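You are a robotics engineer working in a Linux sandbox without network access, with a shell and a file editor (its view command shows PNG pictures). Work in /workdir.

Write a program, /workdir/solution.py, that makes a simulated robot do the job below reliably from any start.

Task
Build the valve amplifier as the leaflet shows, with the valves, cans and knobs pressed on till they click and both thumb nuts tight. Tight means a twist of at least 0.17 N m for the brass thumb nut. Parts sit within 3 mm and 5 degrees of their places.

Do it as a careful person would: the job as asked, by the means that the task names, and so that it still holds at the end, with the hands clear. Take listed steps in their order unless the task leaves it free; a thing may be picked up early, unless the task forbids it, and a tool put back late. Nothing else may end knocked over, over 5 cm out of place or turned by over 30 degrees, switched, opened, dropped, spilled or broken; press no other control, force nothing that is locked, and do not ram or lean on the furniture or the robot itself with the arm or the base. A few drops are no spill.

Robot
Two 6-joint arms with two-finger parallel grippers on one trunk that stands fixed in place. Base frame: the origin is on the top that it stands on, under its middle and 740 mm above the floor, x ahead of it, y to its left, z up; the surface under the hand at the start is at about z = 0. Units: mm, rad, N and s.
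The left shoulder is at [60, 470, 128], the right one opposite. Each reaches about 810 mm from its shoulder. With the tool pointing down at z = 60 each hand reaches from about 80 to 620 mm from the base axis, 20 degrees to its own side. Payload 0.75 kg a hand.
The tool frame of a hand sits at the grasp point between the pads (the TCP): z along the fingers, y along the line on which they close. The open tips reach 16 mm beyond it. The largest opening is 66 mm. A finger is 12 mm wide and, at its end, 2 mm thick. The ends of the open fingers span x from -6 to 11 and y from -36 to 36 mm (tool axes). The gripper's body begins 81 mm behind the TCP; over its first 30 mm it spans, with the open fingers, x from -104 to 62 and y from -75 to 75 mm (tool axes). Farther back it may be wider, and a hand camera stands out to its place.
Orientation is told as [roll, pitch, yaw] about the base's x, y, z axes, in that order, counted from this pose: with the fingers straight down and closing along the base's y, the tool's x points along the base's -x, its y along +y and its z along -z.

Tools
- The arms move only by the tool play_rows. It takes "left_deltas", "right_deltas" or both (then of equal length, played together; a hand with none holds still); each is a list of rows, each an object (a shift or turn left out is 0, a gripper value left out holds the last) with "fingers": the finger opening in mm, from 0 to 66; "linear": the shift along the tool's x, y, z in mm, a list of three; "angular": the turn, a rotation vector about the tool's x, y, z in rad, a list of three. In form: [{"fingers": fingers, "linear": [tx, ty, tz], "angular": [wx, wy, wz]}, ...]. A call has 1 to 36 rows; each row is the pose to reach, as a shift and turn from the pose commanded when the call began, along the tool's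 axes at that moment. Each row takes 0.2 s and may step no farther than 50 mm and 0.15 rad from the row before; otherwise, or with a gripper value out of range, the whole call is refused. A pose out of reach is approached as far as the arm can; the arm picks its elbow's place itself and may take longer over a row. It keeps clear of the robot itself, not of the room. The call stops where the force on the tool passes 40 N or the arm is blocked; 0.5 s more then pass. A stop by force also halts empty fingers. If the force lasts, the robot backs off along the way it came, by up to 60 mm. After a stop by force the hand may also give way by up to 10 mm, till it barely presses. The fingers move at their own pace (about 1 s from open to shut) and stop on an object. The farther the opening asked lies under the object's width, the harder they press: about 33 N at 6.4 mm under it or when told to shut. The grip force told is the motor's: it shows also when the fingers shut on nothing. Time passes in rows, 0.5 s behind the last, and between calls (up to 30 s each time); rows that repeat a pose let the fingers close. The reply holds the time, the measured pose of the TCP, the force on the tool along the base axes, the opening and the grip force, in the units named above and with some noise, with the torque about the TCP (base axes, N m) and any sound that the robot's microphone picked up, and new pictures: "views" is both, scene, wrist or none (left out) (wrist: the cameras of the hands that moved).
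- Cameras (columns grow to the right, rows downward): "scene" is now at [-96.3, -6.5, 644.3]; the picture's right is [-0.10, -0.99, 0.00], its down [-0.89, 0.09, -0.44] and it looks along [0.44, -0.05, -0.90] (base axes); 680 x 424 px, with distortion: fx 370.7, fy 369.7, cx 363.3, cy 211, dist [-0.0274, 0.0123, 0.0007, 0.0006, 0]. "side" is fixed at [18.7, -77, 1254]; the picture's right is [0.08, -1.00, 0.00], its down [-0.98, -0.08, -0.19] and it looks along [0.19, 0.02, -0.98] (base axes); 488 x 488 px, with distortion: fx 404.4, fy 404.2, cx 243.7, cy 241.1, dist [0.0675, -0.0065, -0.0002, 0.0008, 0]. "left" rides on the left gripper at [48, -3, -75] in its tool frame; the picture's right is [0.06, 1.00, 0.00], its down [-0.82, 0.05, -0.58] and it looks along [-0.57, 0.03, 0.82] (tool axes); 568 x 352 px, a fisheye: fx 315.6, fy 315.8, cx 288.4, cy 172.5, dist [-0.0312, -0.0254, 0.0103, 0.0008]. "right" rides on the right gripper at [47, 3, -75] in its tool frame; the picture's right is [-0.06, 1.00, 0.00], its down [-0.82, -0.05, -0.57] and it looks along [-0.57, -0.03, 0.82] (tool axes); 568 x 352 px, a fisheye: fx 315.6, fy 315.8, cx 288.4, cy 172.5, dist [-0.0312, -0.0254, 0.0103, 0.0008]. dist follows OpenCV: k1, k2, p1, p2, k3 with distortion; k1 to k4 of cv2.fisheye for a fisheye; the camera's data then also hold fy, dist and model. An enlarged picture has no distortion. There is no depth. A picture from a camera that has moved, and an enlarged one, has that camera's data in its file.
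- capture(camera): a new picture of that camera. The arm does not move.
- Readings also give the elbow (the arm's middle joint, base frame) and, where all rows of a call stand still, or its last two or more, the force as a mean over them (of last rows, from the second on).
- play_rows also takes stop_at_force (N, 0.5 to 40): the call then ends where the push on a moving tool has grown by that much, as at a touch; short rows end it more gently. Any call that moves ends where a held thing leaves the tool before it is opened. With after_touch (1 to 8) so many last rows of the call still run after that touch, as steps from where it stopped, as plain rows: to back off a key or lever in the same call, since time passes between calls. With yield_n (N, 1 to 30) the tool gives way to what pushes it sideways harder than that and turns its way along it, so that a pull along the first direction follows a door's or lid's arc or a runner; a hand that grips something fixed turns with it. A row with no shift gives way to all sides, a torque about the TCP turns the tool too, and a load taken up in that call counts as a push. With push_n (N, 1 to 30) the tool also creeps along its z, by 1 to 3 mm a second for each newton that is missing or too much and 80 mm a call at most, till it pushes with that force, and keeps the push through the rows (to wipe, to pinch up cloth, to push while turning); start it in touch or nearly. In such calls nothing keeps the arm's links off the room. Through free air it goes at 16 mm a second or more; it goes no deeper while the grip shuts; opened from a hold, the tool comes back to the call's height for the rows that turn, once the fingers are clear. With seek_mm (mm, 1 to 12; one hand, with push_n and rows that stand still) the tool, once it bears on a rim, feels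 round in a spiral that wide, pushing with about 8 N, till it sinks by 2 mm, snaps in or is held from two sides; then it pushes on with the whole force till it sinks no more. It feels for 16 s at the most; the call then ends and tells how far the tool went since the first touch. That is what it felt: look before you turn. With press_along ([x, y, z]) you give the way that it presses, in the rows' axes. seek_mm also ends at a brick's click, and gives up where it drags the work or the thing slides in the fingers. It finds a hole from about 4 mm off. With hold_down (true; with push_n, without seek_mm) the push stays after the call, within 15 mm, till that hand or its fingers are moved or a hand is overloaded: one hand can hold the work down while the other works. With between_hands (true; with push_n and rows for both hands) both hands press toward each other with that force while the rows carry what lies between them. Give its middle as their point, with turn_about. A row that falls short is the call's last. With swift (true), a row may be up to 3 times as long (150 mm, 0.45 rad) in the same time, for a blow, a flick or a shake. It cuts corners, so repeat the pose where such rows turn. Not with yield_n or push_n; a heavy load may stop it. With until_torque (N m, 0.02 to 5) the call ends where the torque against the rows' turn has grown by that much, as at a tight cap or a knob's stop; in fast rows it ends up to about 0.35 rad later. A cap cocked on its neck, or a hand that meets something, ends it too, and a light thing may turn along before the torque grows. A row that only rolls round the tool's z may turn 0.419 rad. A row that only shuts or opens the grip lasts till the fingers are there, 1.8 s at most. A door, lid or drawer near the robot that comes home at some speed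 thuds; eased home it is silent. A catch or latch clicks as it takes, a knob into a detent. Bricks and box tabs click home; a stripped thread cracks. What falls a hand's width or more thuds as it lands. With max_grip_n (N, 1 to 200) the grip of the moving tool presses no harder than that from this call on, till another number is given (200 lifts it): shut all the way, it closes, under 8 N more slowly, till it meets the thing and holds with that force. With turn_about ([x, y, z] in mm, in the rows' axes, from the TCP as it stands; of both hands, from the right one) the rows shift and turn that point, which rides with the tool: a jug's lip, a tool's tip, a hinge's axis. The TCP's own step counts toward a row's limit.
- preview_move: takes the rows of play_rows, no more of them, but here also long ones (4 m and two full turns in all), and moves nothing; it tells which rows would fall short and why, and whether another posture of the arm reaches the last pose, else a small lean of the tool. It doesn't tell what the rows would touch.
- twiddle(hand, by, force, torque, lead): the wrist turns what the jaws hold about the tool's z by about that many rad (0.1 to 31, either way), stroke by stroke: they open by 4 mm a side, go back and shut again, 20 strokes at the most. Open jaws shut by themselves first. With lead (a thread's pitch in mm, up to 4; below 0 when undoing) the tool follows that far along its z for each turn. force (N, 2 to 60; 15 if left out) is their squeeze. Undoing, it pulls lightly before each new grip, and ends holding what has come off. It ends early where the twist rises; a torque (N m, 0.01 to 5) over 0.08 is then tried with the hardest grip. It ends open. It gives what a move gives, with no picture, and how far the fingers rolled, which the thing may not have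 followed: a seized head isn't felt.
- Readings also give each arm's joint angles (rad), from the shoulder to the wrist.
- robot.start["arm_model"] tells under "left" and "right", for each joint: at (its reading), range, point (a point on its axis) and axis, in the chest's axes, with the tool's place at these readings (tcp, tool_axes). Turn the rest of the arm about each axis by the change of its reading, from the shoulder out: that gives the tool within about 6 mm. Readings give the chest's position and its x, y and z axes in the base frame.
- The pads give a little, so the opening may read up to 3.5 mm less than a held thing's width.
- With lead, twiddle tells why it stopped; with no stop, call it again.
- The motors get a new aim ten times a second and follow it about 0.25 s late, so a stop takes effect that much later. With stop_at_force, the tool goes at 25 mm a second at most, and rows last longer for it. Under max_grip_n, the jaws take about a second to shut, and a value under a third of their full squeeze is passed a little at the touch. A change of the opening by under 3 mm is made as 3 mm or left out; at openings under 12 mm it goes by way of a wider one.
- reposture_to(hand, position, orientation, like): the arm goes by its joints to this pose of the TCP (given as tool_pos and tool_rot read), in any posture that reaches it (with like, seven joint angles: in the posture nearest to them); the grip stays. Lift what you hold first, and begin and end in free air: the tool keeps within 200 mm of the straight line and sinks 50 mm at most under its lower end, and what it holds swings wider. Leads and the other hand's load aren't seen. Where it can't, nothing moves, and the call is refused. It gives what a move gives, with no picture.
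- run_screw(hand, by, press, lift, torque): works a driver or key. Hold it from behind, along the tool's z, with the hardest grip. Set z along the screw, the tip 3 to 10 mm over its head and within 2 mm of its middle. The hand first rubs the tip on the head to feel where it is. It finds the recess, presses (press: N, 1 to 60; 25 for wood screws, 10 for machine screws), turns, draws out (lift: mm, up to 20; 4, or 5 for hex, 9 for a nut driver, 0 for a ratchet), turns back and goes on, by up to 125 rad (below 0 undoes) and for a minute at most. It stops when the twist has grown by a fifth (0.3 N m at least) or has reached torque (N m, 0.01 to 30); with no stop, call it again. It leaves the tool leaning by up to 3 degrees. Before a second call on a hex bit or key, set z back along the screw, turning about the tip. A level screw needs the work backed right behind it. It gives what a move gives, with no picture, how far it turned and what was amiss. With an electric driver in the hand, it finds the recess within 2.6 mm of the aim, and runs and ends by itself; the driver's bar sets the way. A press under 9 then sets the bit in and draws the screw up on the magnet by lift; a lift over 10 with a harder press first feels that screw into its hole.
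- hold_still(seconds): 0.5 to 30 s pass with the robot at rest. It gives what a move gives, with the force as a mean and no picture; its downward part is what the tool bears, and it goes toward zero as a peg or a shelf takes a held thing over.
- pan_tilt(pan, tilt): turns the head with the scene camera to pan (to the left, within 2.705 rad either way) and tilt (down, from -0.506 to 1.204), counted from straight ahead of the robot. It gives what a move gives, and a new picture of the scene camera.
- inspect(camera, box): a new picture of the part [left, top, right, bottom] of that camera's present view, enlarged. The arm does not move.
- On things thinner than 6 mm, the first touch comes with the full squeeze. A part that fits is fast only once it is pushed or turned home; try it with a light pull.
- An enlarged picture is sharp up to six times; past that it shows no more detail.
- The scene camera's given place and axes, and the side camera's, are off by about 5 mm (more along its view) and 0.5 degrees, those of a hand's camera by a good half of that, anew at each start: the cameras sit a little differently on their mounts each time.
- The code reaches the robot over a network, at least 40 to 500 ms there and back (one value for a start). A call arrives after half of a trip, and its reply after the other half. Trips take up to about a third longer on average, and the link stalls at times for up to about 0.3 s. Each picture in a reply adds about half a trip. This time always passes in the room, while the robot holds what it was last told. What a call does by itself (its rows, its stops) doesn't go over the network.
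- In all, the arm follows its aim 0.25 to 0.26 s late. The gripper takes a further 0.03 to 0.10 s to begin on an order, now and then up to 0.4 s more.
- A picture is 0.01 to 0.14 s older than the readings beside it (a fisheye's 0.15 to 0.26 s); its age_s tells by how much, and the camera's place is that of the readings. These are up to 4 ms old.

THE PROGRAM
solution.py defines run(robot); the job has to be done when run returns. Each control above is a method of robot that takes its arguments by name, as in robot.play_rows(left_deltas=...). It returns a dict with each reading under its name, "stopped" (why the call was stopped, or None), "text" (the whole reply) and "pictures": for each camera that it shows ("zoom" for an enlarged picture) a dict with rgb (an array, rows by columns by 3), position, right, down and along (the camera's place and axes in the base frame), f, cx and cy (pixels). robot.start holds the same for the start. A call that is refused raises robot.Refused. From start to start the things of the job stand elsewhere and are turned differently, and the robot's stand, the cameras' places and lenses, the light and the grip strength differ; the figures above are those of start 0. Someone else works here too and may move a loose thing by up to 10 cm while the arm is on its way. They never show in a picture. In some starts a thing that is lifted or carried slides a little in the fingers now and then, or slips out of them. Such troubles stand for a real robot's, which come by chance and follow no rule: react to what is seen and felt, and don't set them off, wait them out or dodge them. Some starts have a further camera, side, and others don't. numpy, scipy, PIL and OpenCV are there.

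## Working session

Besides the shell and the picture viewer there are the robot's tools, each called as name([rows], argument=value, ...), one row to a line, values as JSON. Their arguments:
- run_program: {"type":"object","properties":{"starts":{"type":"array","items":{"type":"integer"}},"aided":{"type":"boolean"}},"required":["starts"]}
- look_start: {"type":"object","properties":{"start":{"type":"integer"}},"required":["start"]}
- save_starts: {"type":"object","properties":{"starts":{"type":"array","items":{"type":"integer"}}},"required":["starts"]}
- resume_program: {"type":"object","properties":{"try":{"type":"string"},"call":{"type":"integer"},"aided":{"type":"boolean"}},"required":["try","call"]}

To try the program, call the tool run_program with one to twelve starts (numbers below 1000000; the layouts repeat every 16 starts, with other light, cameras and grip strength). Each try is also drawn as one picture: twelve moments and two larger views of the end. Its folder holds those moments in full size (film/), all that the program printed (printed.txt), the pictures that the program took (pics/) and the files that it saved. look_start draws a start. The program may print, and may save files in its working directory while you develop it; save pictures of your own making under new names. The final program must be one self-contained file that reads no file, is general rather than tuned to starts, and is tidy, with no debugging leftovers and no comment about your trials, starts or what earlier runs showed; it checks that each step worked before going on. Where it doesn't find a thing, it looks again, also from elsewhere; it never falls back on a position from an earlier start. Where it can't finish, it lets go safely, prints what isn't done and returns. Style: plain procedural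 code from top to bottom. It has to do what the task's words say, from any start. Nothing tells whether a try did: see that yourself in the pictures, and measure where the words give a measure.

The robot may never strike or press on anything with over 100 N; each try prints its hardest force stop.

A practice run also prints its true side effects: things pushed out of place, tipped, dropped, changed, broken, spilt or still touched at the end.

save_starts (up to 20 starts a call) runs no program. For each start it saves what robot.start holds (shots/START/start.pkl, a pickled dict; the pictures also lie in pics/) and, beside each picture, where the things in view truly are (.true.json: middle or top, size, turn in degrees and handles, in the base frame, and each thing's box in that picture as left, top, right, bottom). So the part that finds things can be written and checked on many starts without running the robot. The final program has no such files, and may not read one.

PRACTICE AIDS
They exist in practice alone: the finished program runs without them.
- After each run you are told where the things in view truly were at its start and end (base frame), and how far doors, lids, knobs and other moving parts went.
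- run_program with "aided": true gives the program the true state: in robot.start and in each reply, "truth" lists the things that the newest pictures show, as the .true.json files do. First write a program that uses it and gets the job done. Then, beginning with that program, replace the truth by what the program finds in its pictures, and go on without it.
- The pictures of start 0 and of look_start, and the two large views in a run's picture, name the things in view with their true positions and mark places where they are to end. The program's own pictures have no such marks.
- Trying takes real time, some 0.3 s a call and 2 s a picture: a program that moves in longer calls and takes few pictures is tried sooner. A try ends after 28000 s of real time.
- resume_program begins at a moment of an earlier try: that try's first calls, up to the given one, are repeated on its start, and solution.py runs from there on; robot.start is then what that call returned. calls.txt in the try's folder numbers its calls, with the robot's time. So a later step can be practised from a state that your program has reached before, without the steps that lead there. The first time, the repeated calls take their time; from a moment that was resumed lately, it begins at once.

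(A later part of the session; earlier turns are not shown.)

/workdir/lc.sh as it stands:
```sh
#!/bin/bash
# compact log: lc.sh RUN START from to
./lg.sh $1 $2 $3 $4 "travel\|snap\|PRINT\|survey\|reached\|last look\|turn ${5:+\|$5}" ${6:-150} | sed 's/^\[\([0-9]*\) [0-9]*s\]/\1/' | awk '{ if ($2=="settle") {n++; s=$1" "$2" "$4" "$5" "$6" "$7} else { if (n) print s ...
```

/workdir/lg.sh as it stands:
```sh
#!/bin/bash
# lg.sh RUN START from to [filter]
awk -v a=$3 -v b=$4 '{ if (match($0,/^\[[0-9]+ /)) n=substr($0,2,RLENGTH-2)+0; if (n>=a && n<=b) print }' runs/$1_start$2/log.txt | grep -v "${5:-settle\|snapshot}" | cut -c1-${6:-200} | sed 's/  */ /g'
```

View /workdir/v/a.png

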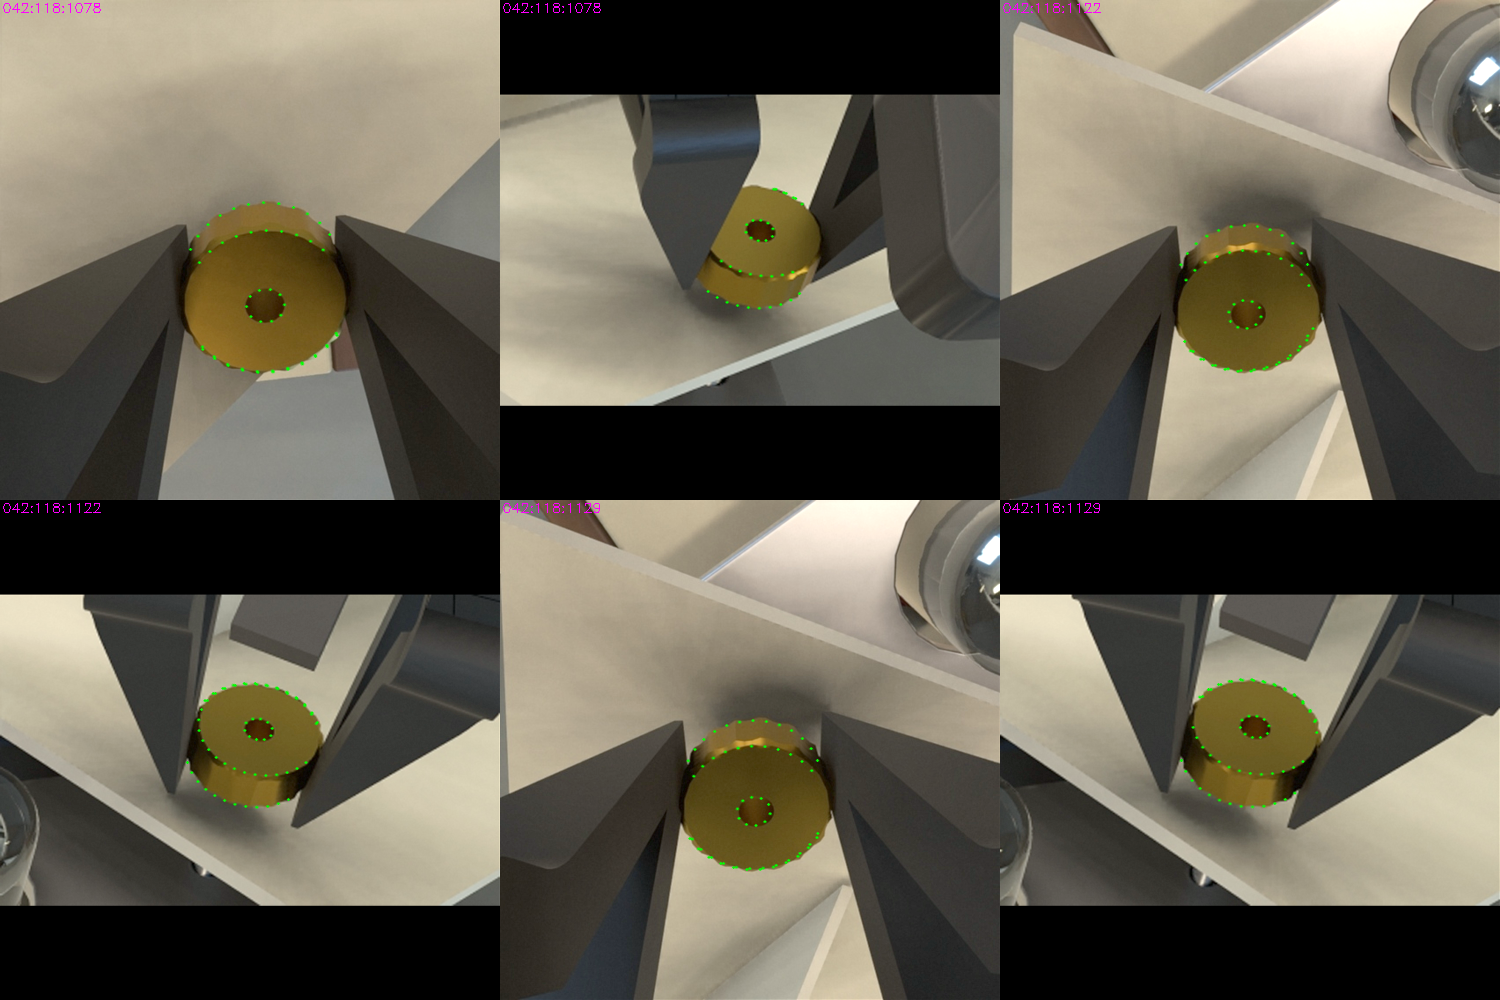

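```bash
cd /workdir && cat runs/042_start118/printed.txt; ./lc.sh 042 118 880 1070 | cut -c1-200; echo ......; ./lc.sh 042 118 1260 1700 | cut -c1-200
```

```text
True
885 closed right 52.70 [ 0.24 -1.77 1.27]
890 held right [0.7 0.75] [-0.07 2.61 -0.13 -0. -0. -0. ] [0.72, 0.72, 0.72, 0.73, 0.26]
894 settle [ 0.28 -1.57 -0.01] x4
895 lowered [-0.69 -0.41 0.67] None [1.4, 0.0, 9.9]
896 pushed [] [-0.69 -0.41 0.67] None [0.1, 0.5, 7.8] 52.40 0
906 examined valve guard 0.61 288.44 2 [ 304.45 -110.33 100.89] [-0.89 0.02 1.39] [-0.01 0.01 1. ]
906 seat valve guard [ 0.01 -0.85 1.39] [-0.01 -0.01 1. ] -0.00
906 ===== 14 thumb nut
912 examined thumb nut 0.65 70.62 3 [ 556.26 -423.73 8.39] [-1.08 0.96 1.39] [-0. 0.01 1. ]
914 grip right to move it 19.00 lean 0.00 0.01 room 13.92 10.42 27.46 cost 22.00 reach 0.56 497.16
919 settle [-0.46 1.21 -2.54] [-2.47 x4
926 closed right 24.00 [ 0.61 -0.49 16.9 ]
931 set down right [165. 45. 7.] [0. 0. 1.] [ 0. -0. 1.] 43.78 [ 0. 0. -1.] 8
936 settle [-1.13 1.48 -0.66] [-2.87 x4
938 held right [0.45 0. ] [ 0.61 0.77 -0.1 -0. 0. 0. ] [0.22, 0.17, 0.17, 0.2, 0.17]
948 examined thumb nut 0.64 68.63 3 [163.02 46.57 6.74] [-1.98 1.57 -0.26] [0. 0.01 1. ]
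950 grip left to fit it 19.00 lean 0.00 0.01 room 12.21 12.21 22.56 cost 0.00 reach 0.69 426.89
954 settle [0.66 0.13 0.13] [-1.77 x3
959 closed left 23.50 [-1.97 -1.98 18.95]
963 held left [0.44 0.58] [ 0.48 1.3 0.09 0. -0.05 -0. ] [0.51, 0.51, 0.51, 0.51, 0.51]
967 settle [ 0.1 -1.06 -3.01] x4
968 lowered [-0.27 -0.65 4.99] stopped in row 3 ( [-0.6, 0.2, 1.3]
969 pushed [] [-0.15 -0.62 4.88] None [-0.7, -1.6, 7.6] 23.20 0
979 examined thumb nut 0.57 58.12 3 [306.5 32.81 113.63] [0.15 0.16 4.63] [0.01 0. 1. ]
979 seat thumb nut [-0.14 0.1 4.63] [-0. 0.01 1. ] -0.50
984 settle [-0.52 0.73 1.64] [-0. x4
987 stroke True 1.59 0.02 [ 0.63 1.79 -1.35] 23.20
993 settle [ 0.82 -1.4 -1.06] x4
995 stroke True 1.60 -0.02 [ 2.63 2.67 -2.13] 23.20
999 settle [ 0.52 -0.41 0.14] x2
1001 stroke True 1.60 -0.04 [ 0.43 1.59 -2.44] 23.20
1004 settle [ 0.13 -0.8 -1.46] x1
1006 stroke True 1.60 -0.05 [ 1.14 2.19 -2.34] 23.20
1016 settle [1.22 1.28 1.04] [ x8
1018 stroke True 1.61 -0.05 [0.22 1.39 0.25] 23.20
1021 settle [ 0.92 -0.6 0.53] x1
1023 stroke True 1.59 -0.03 [ 1.53 2.09 -0.56] 23.20
1027 stroke True 1.59 -0.04 [ 0.33 1.49 -1.95] 23.20
1030 settle [-0.67 0.7 -0.65] [ x1
1032 stroke True 1.59 -0.04 [ 0.03 1.3 -1.25] 23.20
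1038 settle [-1.29 -0.68 1.14] [ x4
1040 stroke False 0.60 -0.17 [-0.07 2. -1.43] 23.20
1046 tighten 0.27 [0.09 0.21 0.17 0.23 0.28 0.31] 23.50
1055 examined thumb nut 0.47 41.48 3 [306.31 32.45 109.07] [-0.19 -0.36 -4.56] [-0. 0. 1.]
1055 seat thumb nut [ 0.23 -0.03 0.07] [-0. -0. 1.] -0.50
1055 ===== 15 thumb nut
1062 examined thumb nut 0.64 69.22 3 [ 614.68 -419.49 9.08] [-0.84 1.06 2.08] [-0. 0.01 1. ]
1064 grip right to fit it 19.00 lean 0.00 0.01 room 4.65 4.65 21.06 cost 0.00 reach 0.33 555.45
......
1261 grip right to move it -4.83 lean 2.51 0.62 room 10.66 10.66 30.00 cost 61.91 reach 0.48 249.00
1266 settle [-0.53 0.63 -1.22] [-1.21 x4
1271 closed right 23.50 [ 2.76 -0.73 8.59]
1276 set down right [ 465. -455. 12.19] [-0. -1. 0.] [-0. -0.98 -0.17] -0.64 [ 0. -0.69 -0.72] 16
1281 settle [ 1.91 -0.81 0.47] x4
1283 held right [0.42 0.2 ] [-0.48 0.46 0.19 0. -0.01 -0. ] [0.31, 0.3, 0.3, 0.31, 0.3]
1293 examined thumb nut 0.50 54.38 3 [ 466.76 -471.74 8.32] [ 1.76 -16.74 -3.86] [ 0. -0. -1.]
1295 grip right to move it -3.21 lean 2.51 0.63 room 9.39 9.39 30.00 cost 60.23 reach 0.65 443.06
1300 settle [0.9 0.53 0.37] [-2.48 x4
1305 closed right 23.50 [ 3.38 -0.22 7.58]
1310 set down right [ 400. -440. 12.2] [ 0.71 -0.71 0. ] [ 0.7 -0.7 -0.17] -1.14 [ 0.49 -0.49 -0.72] 16
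1315 settle [-0.75 0.13 -0.17] [-2.09 x4
1317 held right [0.47 0. ] [ 0.91 0.44 -2. -0. -0.01 -0. ] [0.23, 0.24, 0.24, 0.24, 0.23]
1327 examined thumb nut 0.54 51.36 3 [ 386.25 -425.94 7.86] [-13.75 14.06 -4.34] [-0.03 0. 1. ]
1329 grip right to fit it 19.00 lean 0.00 0.03 room 37.16 30.00 30.00 cost 0.00 reach 0.29 322.59
1331 settle [-0.05 0.09 -0.5 ] x1
1336 closed right 23.20 [ 0.33 0.93 19.31]
1340 held right [0.38 0.6 ] [ 0.57 -1.46 1.61 0. -0.02 0. ] [0.49, 0.49, 0.49, 0.49, 0.49]
1342 settle [0.47 0.35 0.49] [-0.87 x2
1343 lowered [0.02 0.7 3.61] None [0.2, -1.4, 9.3]
1344 pushed [] [-0.01 0.66 3.59] None [0.5, -0.9, 11.6] 23.20 0
1354 examined thumb nut 0.55 54.93 3 [ 303.97 -253.32 113.8 ] [-0.35 0.03 4.8 ] [0. 0. 1.]
1354 seat thumb nut [ 0. -0.36 4.8 ] [-0. 0. 1.] 1.00
1358 settle [-0.49 0.1 -0.28] [-1.36 x3
1361 stroke False -1.22 -0.14 [ 0.75 0.54 -0.88] 23.80
1378 tighten 0.15 [ 0.12 0.11 0.1 0.1 0.12 0.15 0.14 0.17 0.07 0.15 0.09 0.12 0.05 0.07 -0.01 0.1 0.06] 23.80
1383 stroke True 1.59 -0.05 [ 0.58 0.32 -0.97] 24.00
1387 stroke True 1.59 -0.03 [ 0.58 0.42 -1.07] 24.00
1391 stroke True 1.59 -0.03 [ 0.47 0.52 -1.37] 24.00
1395 stroke True 1.59 -0.03 [ 0.96 0.13 -1.57] 24.00
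1399 stroke True 1.59 -0.03 [ 0.88 0.22 -1.45] 24.00
1403 stroke True 1.58 -0.02 [ 0.57 0.52 -1.26] 24.00
1407 stroke True 1.59 -0.01 [ 0.47 0.52 -1.56] 24.00
1411 stroke True 1.58 -0.03 [ 0.78 0.12 -1.55] 24.00
1415 stroke False 0.00 -0.21 [ 0.76 -0.37 -1.96] 24.00
1427 tighten 0.26 [0.21 0.18 0.19 0.14 0.1 0.07 0.08 0.12 0.17 0.24 0.25 0.29] 23.20
1436 examined thumb nut 0.61 63.87 3 [ 304.16 -253. 109.26] [ 0.19 0.32 -4.54] [0. 0. 1.]
1436 seat thumb nut [-0.33 -0.17 0.26] [-0. 0. 1.] 1.00
1436 ===== 16 knob
1442 examined knob 0.60 58.94 3 [ 199.94 -390.59 10.12] [0.12 0.49 1.12] [-0.02 0.01 1. ]
1444 grip right to fit it 19.00 lean 0.00 0.03 room 8.92 8.92 18.78 cost 0.00 reach 0.23 161.55
1449 settle [-0.66 0.89 1.14] [ x4
1456 closed right 26.70 [-0.98 -1.2 17.72]
1460 held right [0.61 0.33] [ 0.28 1.67 -0.34 -0. 0.02 0. ] [0.47, 0.46, 0.47, 0.47, 0.47]
1462 settle [ 0.14 0.68 -0.37] x2
1463 lowered [ 0.19 -0.48 12.43] stopped in row 2 ( [-1.8, -3.7, -0.9]
1464 pushed [] [-0.8 2.05 11.95] None [1.1, -1.0, 4.5] 26.70 0
1465 pushed ['seek_mm'] [-0.53 -0.04 2.36] stopped in row 8 ( [0.5, 0.9, 4.4] 26.70 0
1466 pressed 20 14.00 0 [0.8, 1.3, 11.1] [240.69 -60.57 67.04]
1467 pressed 26 28.00 1 [1.3, 2.6, 21.9] [240.79 -60.68 65.85]
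1478 examined knob 0.56 53.63 3 [241.54 -59.76 57.53] [-0.16 0.14 1.03] [0.02 0. 1. ]
1478 seat knob [-0.1 -0.35 1.04] [-0. 0.02 1. ] 0.77
1478 ===== 17 knob
1484 examined knob 0.63 63.48 3 [ 213.16 -444.81 10.33] [0.43 0.46 1.33] [-0.02 0.02 1. ]
1486 grip right to fit it 19.00 lean 0.00 0.03 room 9.50 9.50 28.61 cost 0.00 reach 0.20 151.60
1488 settle [-0.07 0.47 -0.12] [-3. x1
1493 closed right 26.70 [ 1.31 1.55 20.32]
1497 held right [0.62 0.12] [-0.23 -0.9 0.18 -0. 0.03 0. ] [0.37, 0.37, 0.37, 0.37, 0.37]
1501 settle [ 0.14 -2.04 -0.2 x4
1502 lowered [ 0.16 -0.22 5.86] stopped in row 2 ( [1.7, 4.9, -4.1]
1503 pushed [] [0.22 0.71 2.2 ] None [-0.6, -0.8, 13.8] 26.50 0
1504 pressed 20 6.20 0 [-0.3, -1.0, 14.3] [ 242.32 -159.57 70.21]
1505 pressed 26 17.90 1 [0.7, 2.9, 20.0] [ 241.94 -159.78 69.12]
1516 examined knob 0.55 51.57 3 [ 241.12 -159.85 57.21] [0.14 0.04 0.71] [0.01 0. 1. ]
1516 seat knob [-0.01 0.04 0.71] [-0. 0.01 1. ] 0.94
1519 END 18 real 2384.86 cpu 386.67
```

View /workdir/runs/042_start118/film.png

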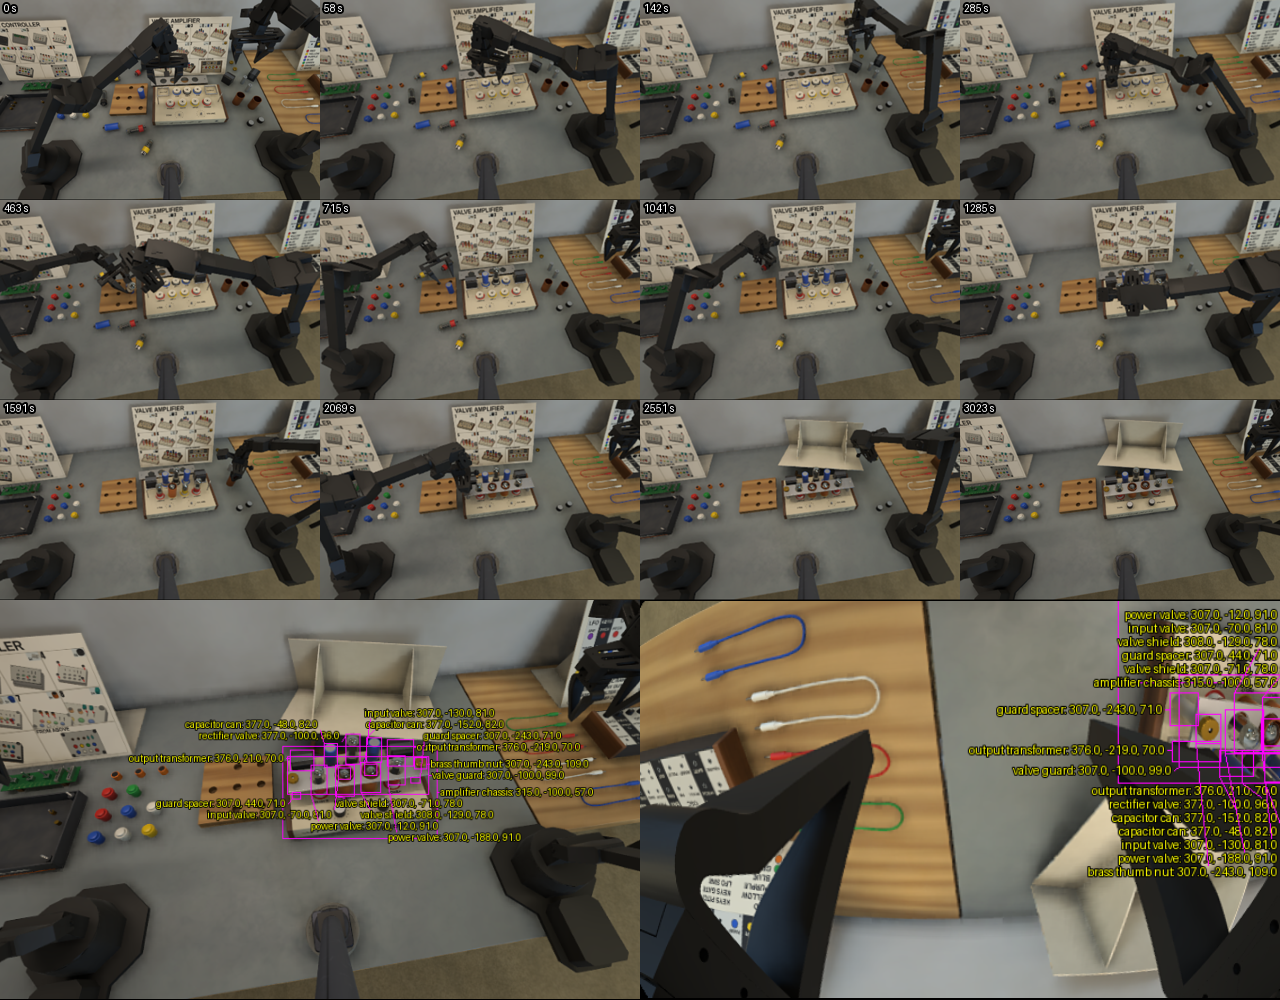

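```bash
cd /workdir && cat src/90_run.py
```

```text
# ---------------------------------------------------------------- the job

def wake(robot):
    """Start from the robot's own figures; the calibration improves on them."""
    vars(S).clear()
    S.robot, S.now, S.arms = robot, robot.start, {}
    S.chassis, S.leaflet, S.loose, S.fitted, S.tried_grips, S.mistaken = None, None, [], [], [], []
    S.attempts = S.clicks = 0
    for hand in (LEFT, RIGHT):
        mount = inverse(read_pose(hand)) @ given_pose(robot.start["pictures"][hand])
        S.arms[hand] = Record(lag=USUAL_LAG, given_mount=mount, mount_readings=[mount], held=None)
        set_errors(hand, 0 * ERROR_SIZES)
        lose_aim(hand)


def back_off():
    """Draw the empty hands back from whatever went wrong, and park them."""
    for hand in (RIGHT, LEFT):
        if not S.arms[hand].held and abs(S.arms[hand].goal - PARKED).max() > 0.01:
            let_go(hand)
            park(hand)


def keep_trying(action, tries):
    """Carry out an action; after each trouble, back off and try again. Tells whether it worked."""
    for attempt in range(tries):
        try:
            S.retrying = attempt > 0
            if S.retrying:
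                back_off()
            action()
            return True
        except Exception as trouble:
            print(f"Trouble: {trouble}")
            note("TROUBLE", trouble, "" if isinstance(trouble, Trouble) else "CRASH " + traceback.format_exc()[-900:]); snap(f"t{S.attempts}")  # dev
            S.attempts += 1
            if isinstance(trouble, Hopeless):
                break
    return False


def get_ready():
    for hand in (LEFT, RIGHT):
        park(hand)
    calibrate()
    survey()


def is_fast(kind):
    return S.clicks > 0 if clicks_home(kind) else S.tight or kind is not NUT


def next_step():
    """Fit the leaflet's next part, and see that it sits as it should."""
    kind, seat = STEPS[len(S.fitted)]
    if not S.retrying:
        S.lost_at, S.clicks, S.tight, S.tried_in_seat = (S.chassis @ seat)[:3, 3], 0, False, False
    elif not holder():
        find_again(kind)
    if holder() or S.tried_in_seat or not in_seat(kind, seat, slack(kind)):
        S.tried_in_seat = False
        put_in(fetch(kind, seat), kind, seat)
    part = in_seat(kind, seat, slack(kind))
    if part and not is_fast(kind):
        S.tried_in_seat = kind is not NUT
        make_fast(part, seat)
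    part = in_seat(kind, seat, 4 if kind is KNOB else 3)
    if not part or not is_fast(kind):
        S.tight = False
        raise Trouble(f"the {kind.name} does not sit fast in its place")
    forget(part)
    S.fitted.append((kind, seat))


def clear_hands():
    back_off()
    if holder():
        set_down(holder(), None)
    back_off()


def run(robot):
    wake(robot)
    going = keep_trying(get_ready, 3)
    while going and len(S.fitted) < len(STEPS):
        note("=====", len(S.fitted), STEPS[len(S.fitted)][0].name); snap(f"s{len(S.fitted)}")  # dev
        going = keep_trying(next_step, 10)
    keep_trying(clear_hands, 4)
    if len(S.fitted) < len(STEPS):
        print("Not fitted: " + ", ".join(kind.name for kind, _ in STEPS[len(S.fitted):]) + ".")
```

```bash
cd /workdir && ./lg.sh 042 118 1055 1080 "xxxx" 220; sed -n '1056,1077p' runs/042_start118/acts.txt | cut -c1-260; grep -n -i "leaflet" src/*.py | cut -c1-200; grep -i leaflet runs/042_start118/log.txt | head; cat ends.py
```

```text
[1055 2187s] examined thumb nut 0.47 41.48 3 [306.31 32.45 109.07] [-0.19 -0.36 -4.56] [-0. 0. 1.]
[1055 2187s] seat thumb nut [ 0.23 -0.03 0.07] [-0. -0. 1.] -0.50
[1055 2187s] ===== 15 thumb nut
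[1055 2187s] snapshot s15 1055
[1055 2187s] travel left [234.19 459.8 304.84] cost 0.00 touch 0 3 [54. 54.]
[1056 2194s] travel right [ 620.96 -430.43 116.51] cost 0.00 touch 0 3 [54. 25.88]
[1059 2199s] travel right [ 636.79 -487.97 91.38] cost 3.90 touch 0 3 [25.88 16.09]
[1062 2205s] examined thumb nut 0.64 69.22 3 [ 614.68 -419.49 9.08] [-0.84 1.06 2.08] [-0. 0.01 1. ]
[1064 2205s] grip right to fit it 19.00 lean 0.00 0.01 room 4.65 4.65 21.06 cost 0.00 reach 0.33 555.45
[1064 2205s] travel right [ 616.92 -425.12 81.96] cost 2.75 touch 0 3 [16.09 -4.91]
[1067 2220s] settle right [-1.66 0.34 -3.8 ] [ 0.83 -2.52 -8.01 -4.98 1.94 2.91]
[1068 2222s] settle right [-0.08 -0.46 -0.01] [ 0.52 -0.75 1.34 0.82 -1.94 0.98]
[1069 2222s] last look 0.41 [-0.05 -0.07 0.03]
[1072 2228s] reached [ 0.99 -1.05 -2.75] True
[1073 2229s] reached [-0.46 0.46 2.51] True
[1074 2230s] closed right 23.50 [ 1.17 -0.22 16.18]
[1075 2232s] turn 0.12 2.23 0.67 [ 0.75 -0.03 1.98 0.02 1.17 -2.31]
[1075 2232s] travel right [ 303.13 -253.41 150.18] cost 13.43 touch 0 3 [-7.63 21.9 ]
[1078 2236s] held right [0.57 0.61] [-1.2 0.32 0.45 0. -0.01 0. ] [0.59, 0.59, 0.59, 0.59, 0.59]
[1079 2240s] settle right [ 3.96 -2.37 7.55] [12.04 22.77 -0.23 2.56 8.63 -0.95]
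[1080 2242s] PRINT Trouble: the hand met something on its way
[1080 2242s] TROUBLE the hand met something on its way 
[1080 2242s] snapshot t2 1080
[1080 2242s] turn 0.47 2.45 0.68 [ 0.76 -0.03 1.98 0.01 1.16 -2.3 ]
[1080 2242s] travel right [ 304.35 -253.2 150.64] cost 0.00 touch 0 3 [12.18 22.01]
1056 play_rows {'left_deltas': 22} t=2193.8 p=[232.4, 469.0, 309.1] F=[3.0, -0.1, 2.3] w=65.9 g=0.2 stop=None 
1057 play_rows {'right_deltas': 15, 'fingers': 66.0} t=2198.0 p=[624.7, -419.5, 113.3] F=[-9.4, 1.0, -1.4] w=65.6 g=0.1 stop=None 
1058 play_rows {'right_deltas': 1, 'fingers': 66.0} t=2198.9 p=[624.8, -419.9, 113.3] F=[-5.7, 0.2, 0.1] w=65.6 g=0.1 stop=None 
1059 inspect {'camera': 'right', 'box': [205, 34, 370, 199]}
1060 play_rows {'right_deltas': 17, 'fingers': 66.0} t=2203.7 p=[638.8, -479.5, 76.9] F=[9.0, -2.1, -0.9] w=65.6 g=0.0 stop=None 
1061 play_rows {'right_deltas': 1, 'fingers': 66.0} t=2204.7 p=[638.7, -479.6, 77.2] F=[8.5, -1.5, -0.6] w=65.6 g=0.1 stop=None 
1062 inspect {'camera': 'right', 'box': [202, 37, 352, 205]}
1063 preview_move {'right_deltas': 1}
1064 preview_move {'right_deltas': 1}
1065 play_rows {'right_deltas': 36} t=2215.1 p=[619.4, -425.2, 64.3] F=[5.6, -0.4, 0.0] w=65.6 g=0.2 stop=None 
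1066 play_rows {'right_deltas': 10} t=2217.9 p=[617.0, -413.0, 68.3] F=[9.9, 0.0, -0.4] w=65.6 g=0.0 stop=None 
1067 play_rows {'right_deltas': 6} t=2219.9 p=[615.7, -405.4, 60.6] F=[-2.4, -1.1, 0.8] w=65.6 g=0.0 stop=None 
1068 play_rows {'right_deltas': 6} t=2221.9 p=[617.3, -406.2, 64.4] F=[-5.2, -1.1, -0.5] w=65.6 g=0.0 stop=None 
1069 inspect {'camera': 'right', 'box': [200, 0, 396, 179]}
1070 play_rows {'right_deltas': 1, 'fingers': 37.7} t=2224.0 p=[618.2, -405.7, 64.0] F=[1.4, -0.2, 1.2] w=37.5 g=0.0 stop=None 
1071 play_rows {'right_deltas': 2} t=2225.2 p=[618.6, -407.1, 56.7] F=[-0.1, 0.2, 1.9] w=37.5 g=0.1 stop=None 
1072 play_rows {'right_deltas': 5, 'stop_at_force': 12} t=2227.7 p=[618.8, -406.1, 22.2] F=[1.1, 0.0, 1.0] w=37.5 g=0.1 stop=None 
1073 play_rows {'right_deltas': 2, 'stop_at_force': 12} t=2228.8 p=[616.7, -406.2, 16.9] F=[2.1, 1.2, 0.9] w=37.5 g=0.0 stop=None 
1074 play_rows {'right_deltas': 1, 'fingers': 0.0} t=2230.0 p=[616.4, -405.5, 16.6] F=[-4.6, -1.0, 0.8] w=23.5 g=29.5 stop=None 
1075 play_rows {'right_deltas': 5} t=2231.8 p=[616.3, -405.6, 51.5] F=[1.7, -1.6, -2.2] w=23.5 g=28.6 stop=None 
1076 play_rows {'right_deltas': 18} t=2236.5 p=[304.4, -238.6, 151.9] F=[4.2, 2.3, 2.0] w=23.2 g=28.8 stop=None 
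1077 inspect {'camera': 'right', 'box': [187, 30, 403, 229]}
src/10_head.py:4:is found, picked, measured in the hand, put in its place and checked, in the leaflet's order.
src/44_shapes.py:101:LEAFLET_HALF, LEAFLET_SLANT, LEAFLET_LEAN = 214, 292, 0.61
src/44_shapes.py:120:# The leaflet's steps in their order: each part's kind and its seat on the chassis.
src/48_world.py:45:    """The wall behind the table, the neighbours' work on both sides, and the leaflet."""
src/48_world.py:48:    if S.leaflet is not None:
src/48_world.py:49:        solids.append(solid(S.leaflet @ shift(5), (5, LEAFLET_HALF), 0, LEAFLET_SLANT))
src/55_find.py:3:LEAFLET = [piece(cube((0, 0, LEAFLET_SLANT / 2), (0, LEAFLET_HALF, LEAFLET_SLANT / 2)), PAPER)]
src/55_find.py:140:    """Which of these points are seen on a fitted part, the leaflet or the robot rather than on the table."""
src/55_find.py:144:    for cover in covers + ([] if S.leaflet is None else [apply(S.leaflet, LEAFLET[0].points)]):
src/55_find.py:207:def find_leaflet(view):
src/55_find.py:208:    """The frame of the leaflet's foot, with z running up the sheet; None where none is seen."""
src/55_find.py:213:        pose = shift(540, y) @ turn(Z, yaw) @ turn(Y, LEAFLET_LEAN)
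src/55_find.py:214:        scores = rough_scores(wide, LEAFLET, pose, offsets)
src/55_find.py:217:    note("leaflet", score, pose[:2, 3], heading(pose[:2, 0]))  # dev
src/55_find.py:240:    if S.leaflet is None:
src/55_find.py:241:        S.leaflet = find_leaflet(view)
src/90_run.py:7:    S.chassis, S.leaflet, S.loose, S.fitted, S.tried_grips, S.mistaken = None, None, [], [], [], []
src/90_run.py:54:    """Fit the leaflet's next part, and see that it sits as it should."""
[63 105s] leaflet 0.76 [ 536. -144.] -0.05
import sys,glob,cv2,numpy as np
ims=[]
for d in sorted(glob.glob(f'runs/{sys.argv[1]}_start*'),key=lambda d:int(d.split('start')[1])):
    im=cv2.imread(sorted(glob.glob(d+'/film/*.png'))[-1])[110:340,270:500]
    im=cv2.resize(im,(400,400),interpolation=cv2.INTER_CUBIC); im=(255*np.clip(im/200,0,1)**.8).astype(np.uint8)
    cv2.putText(im,d.split('start')[1],(4,16),0,.6,(255,0,255),2); ims.append(im)
while len(ims)%4: ims.append(ims[0]*0)
cv2.imwrite('v/a.png',np.vstack([np.hstack(ims[i:i+4]) for i in range(0,len(ims),4)]))
```

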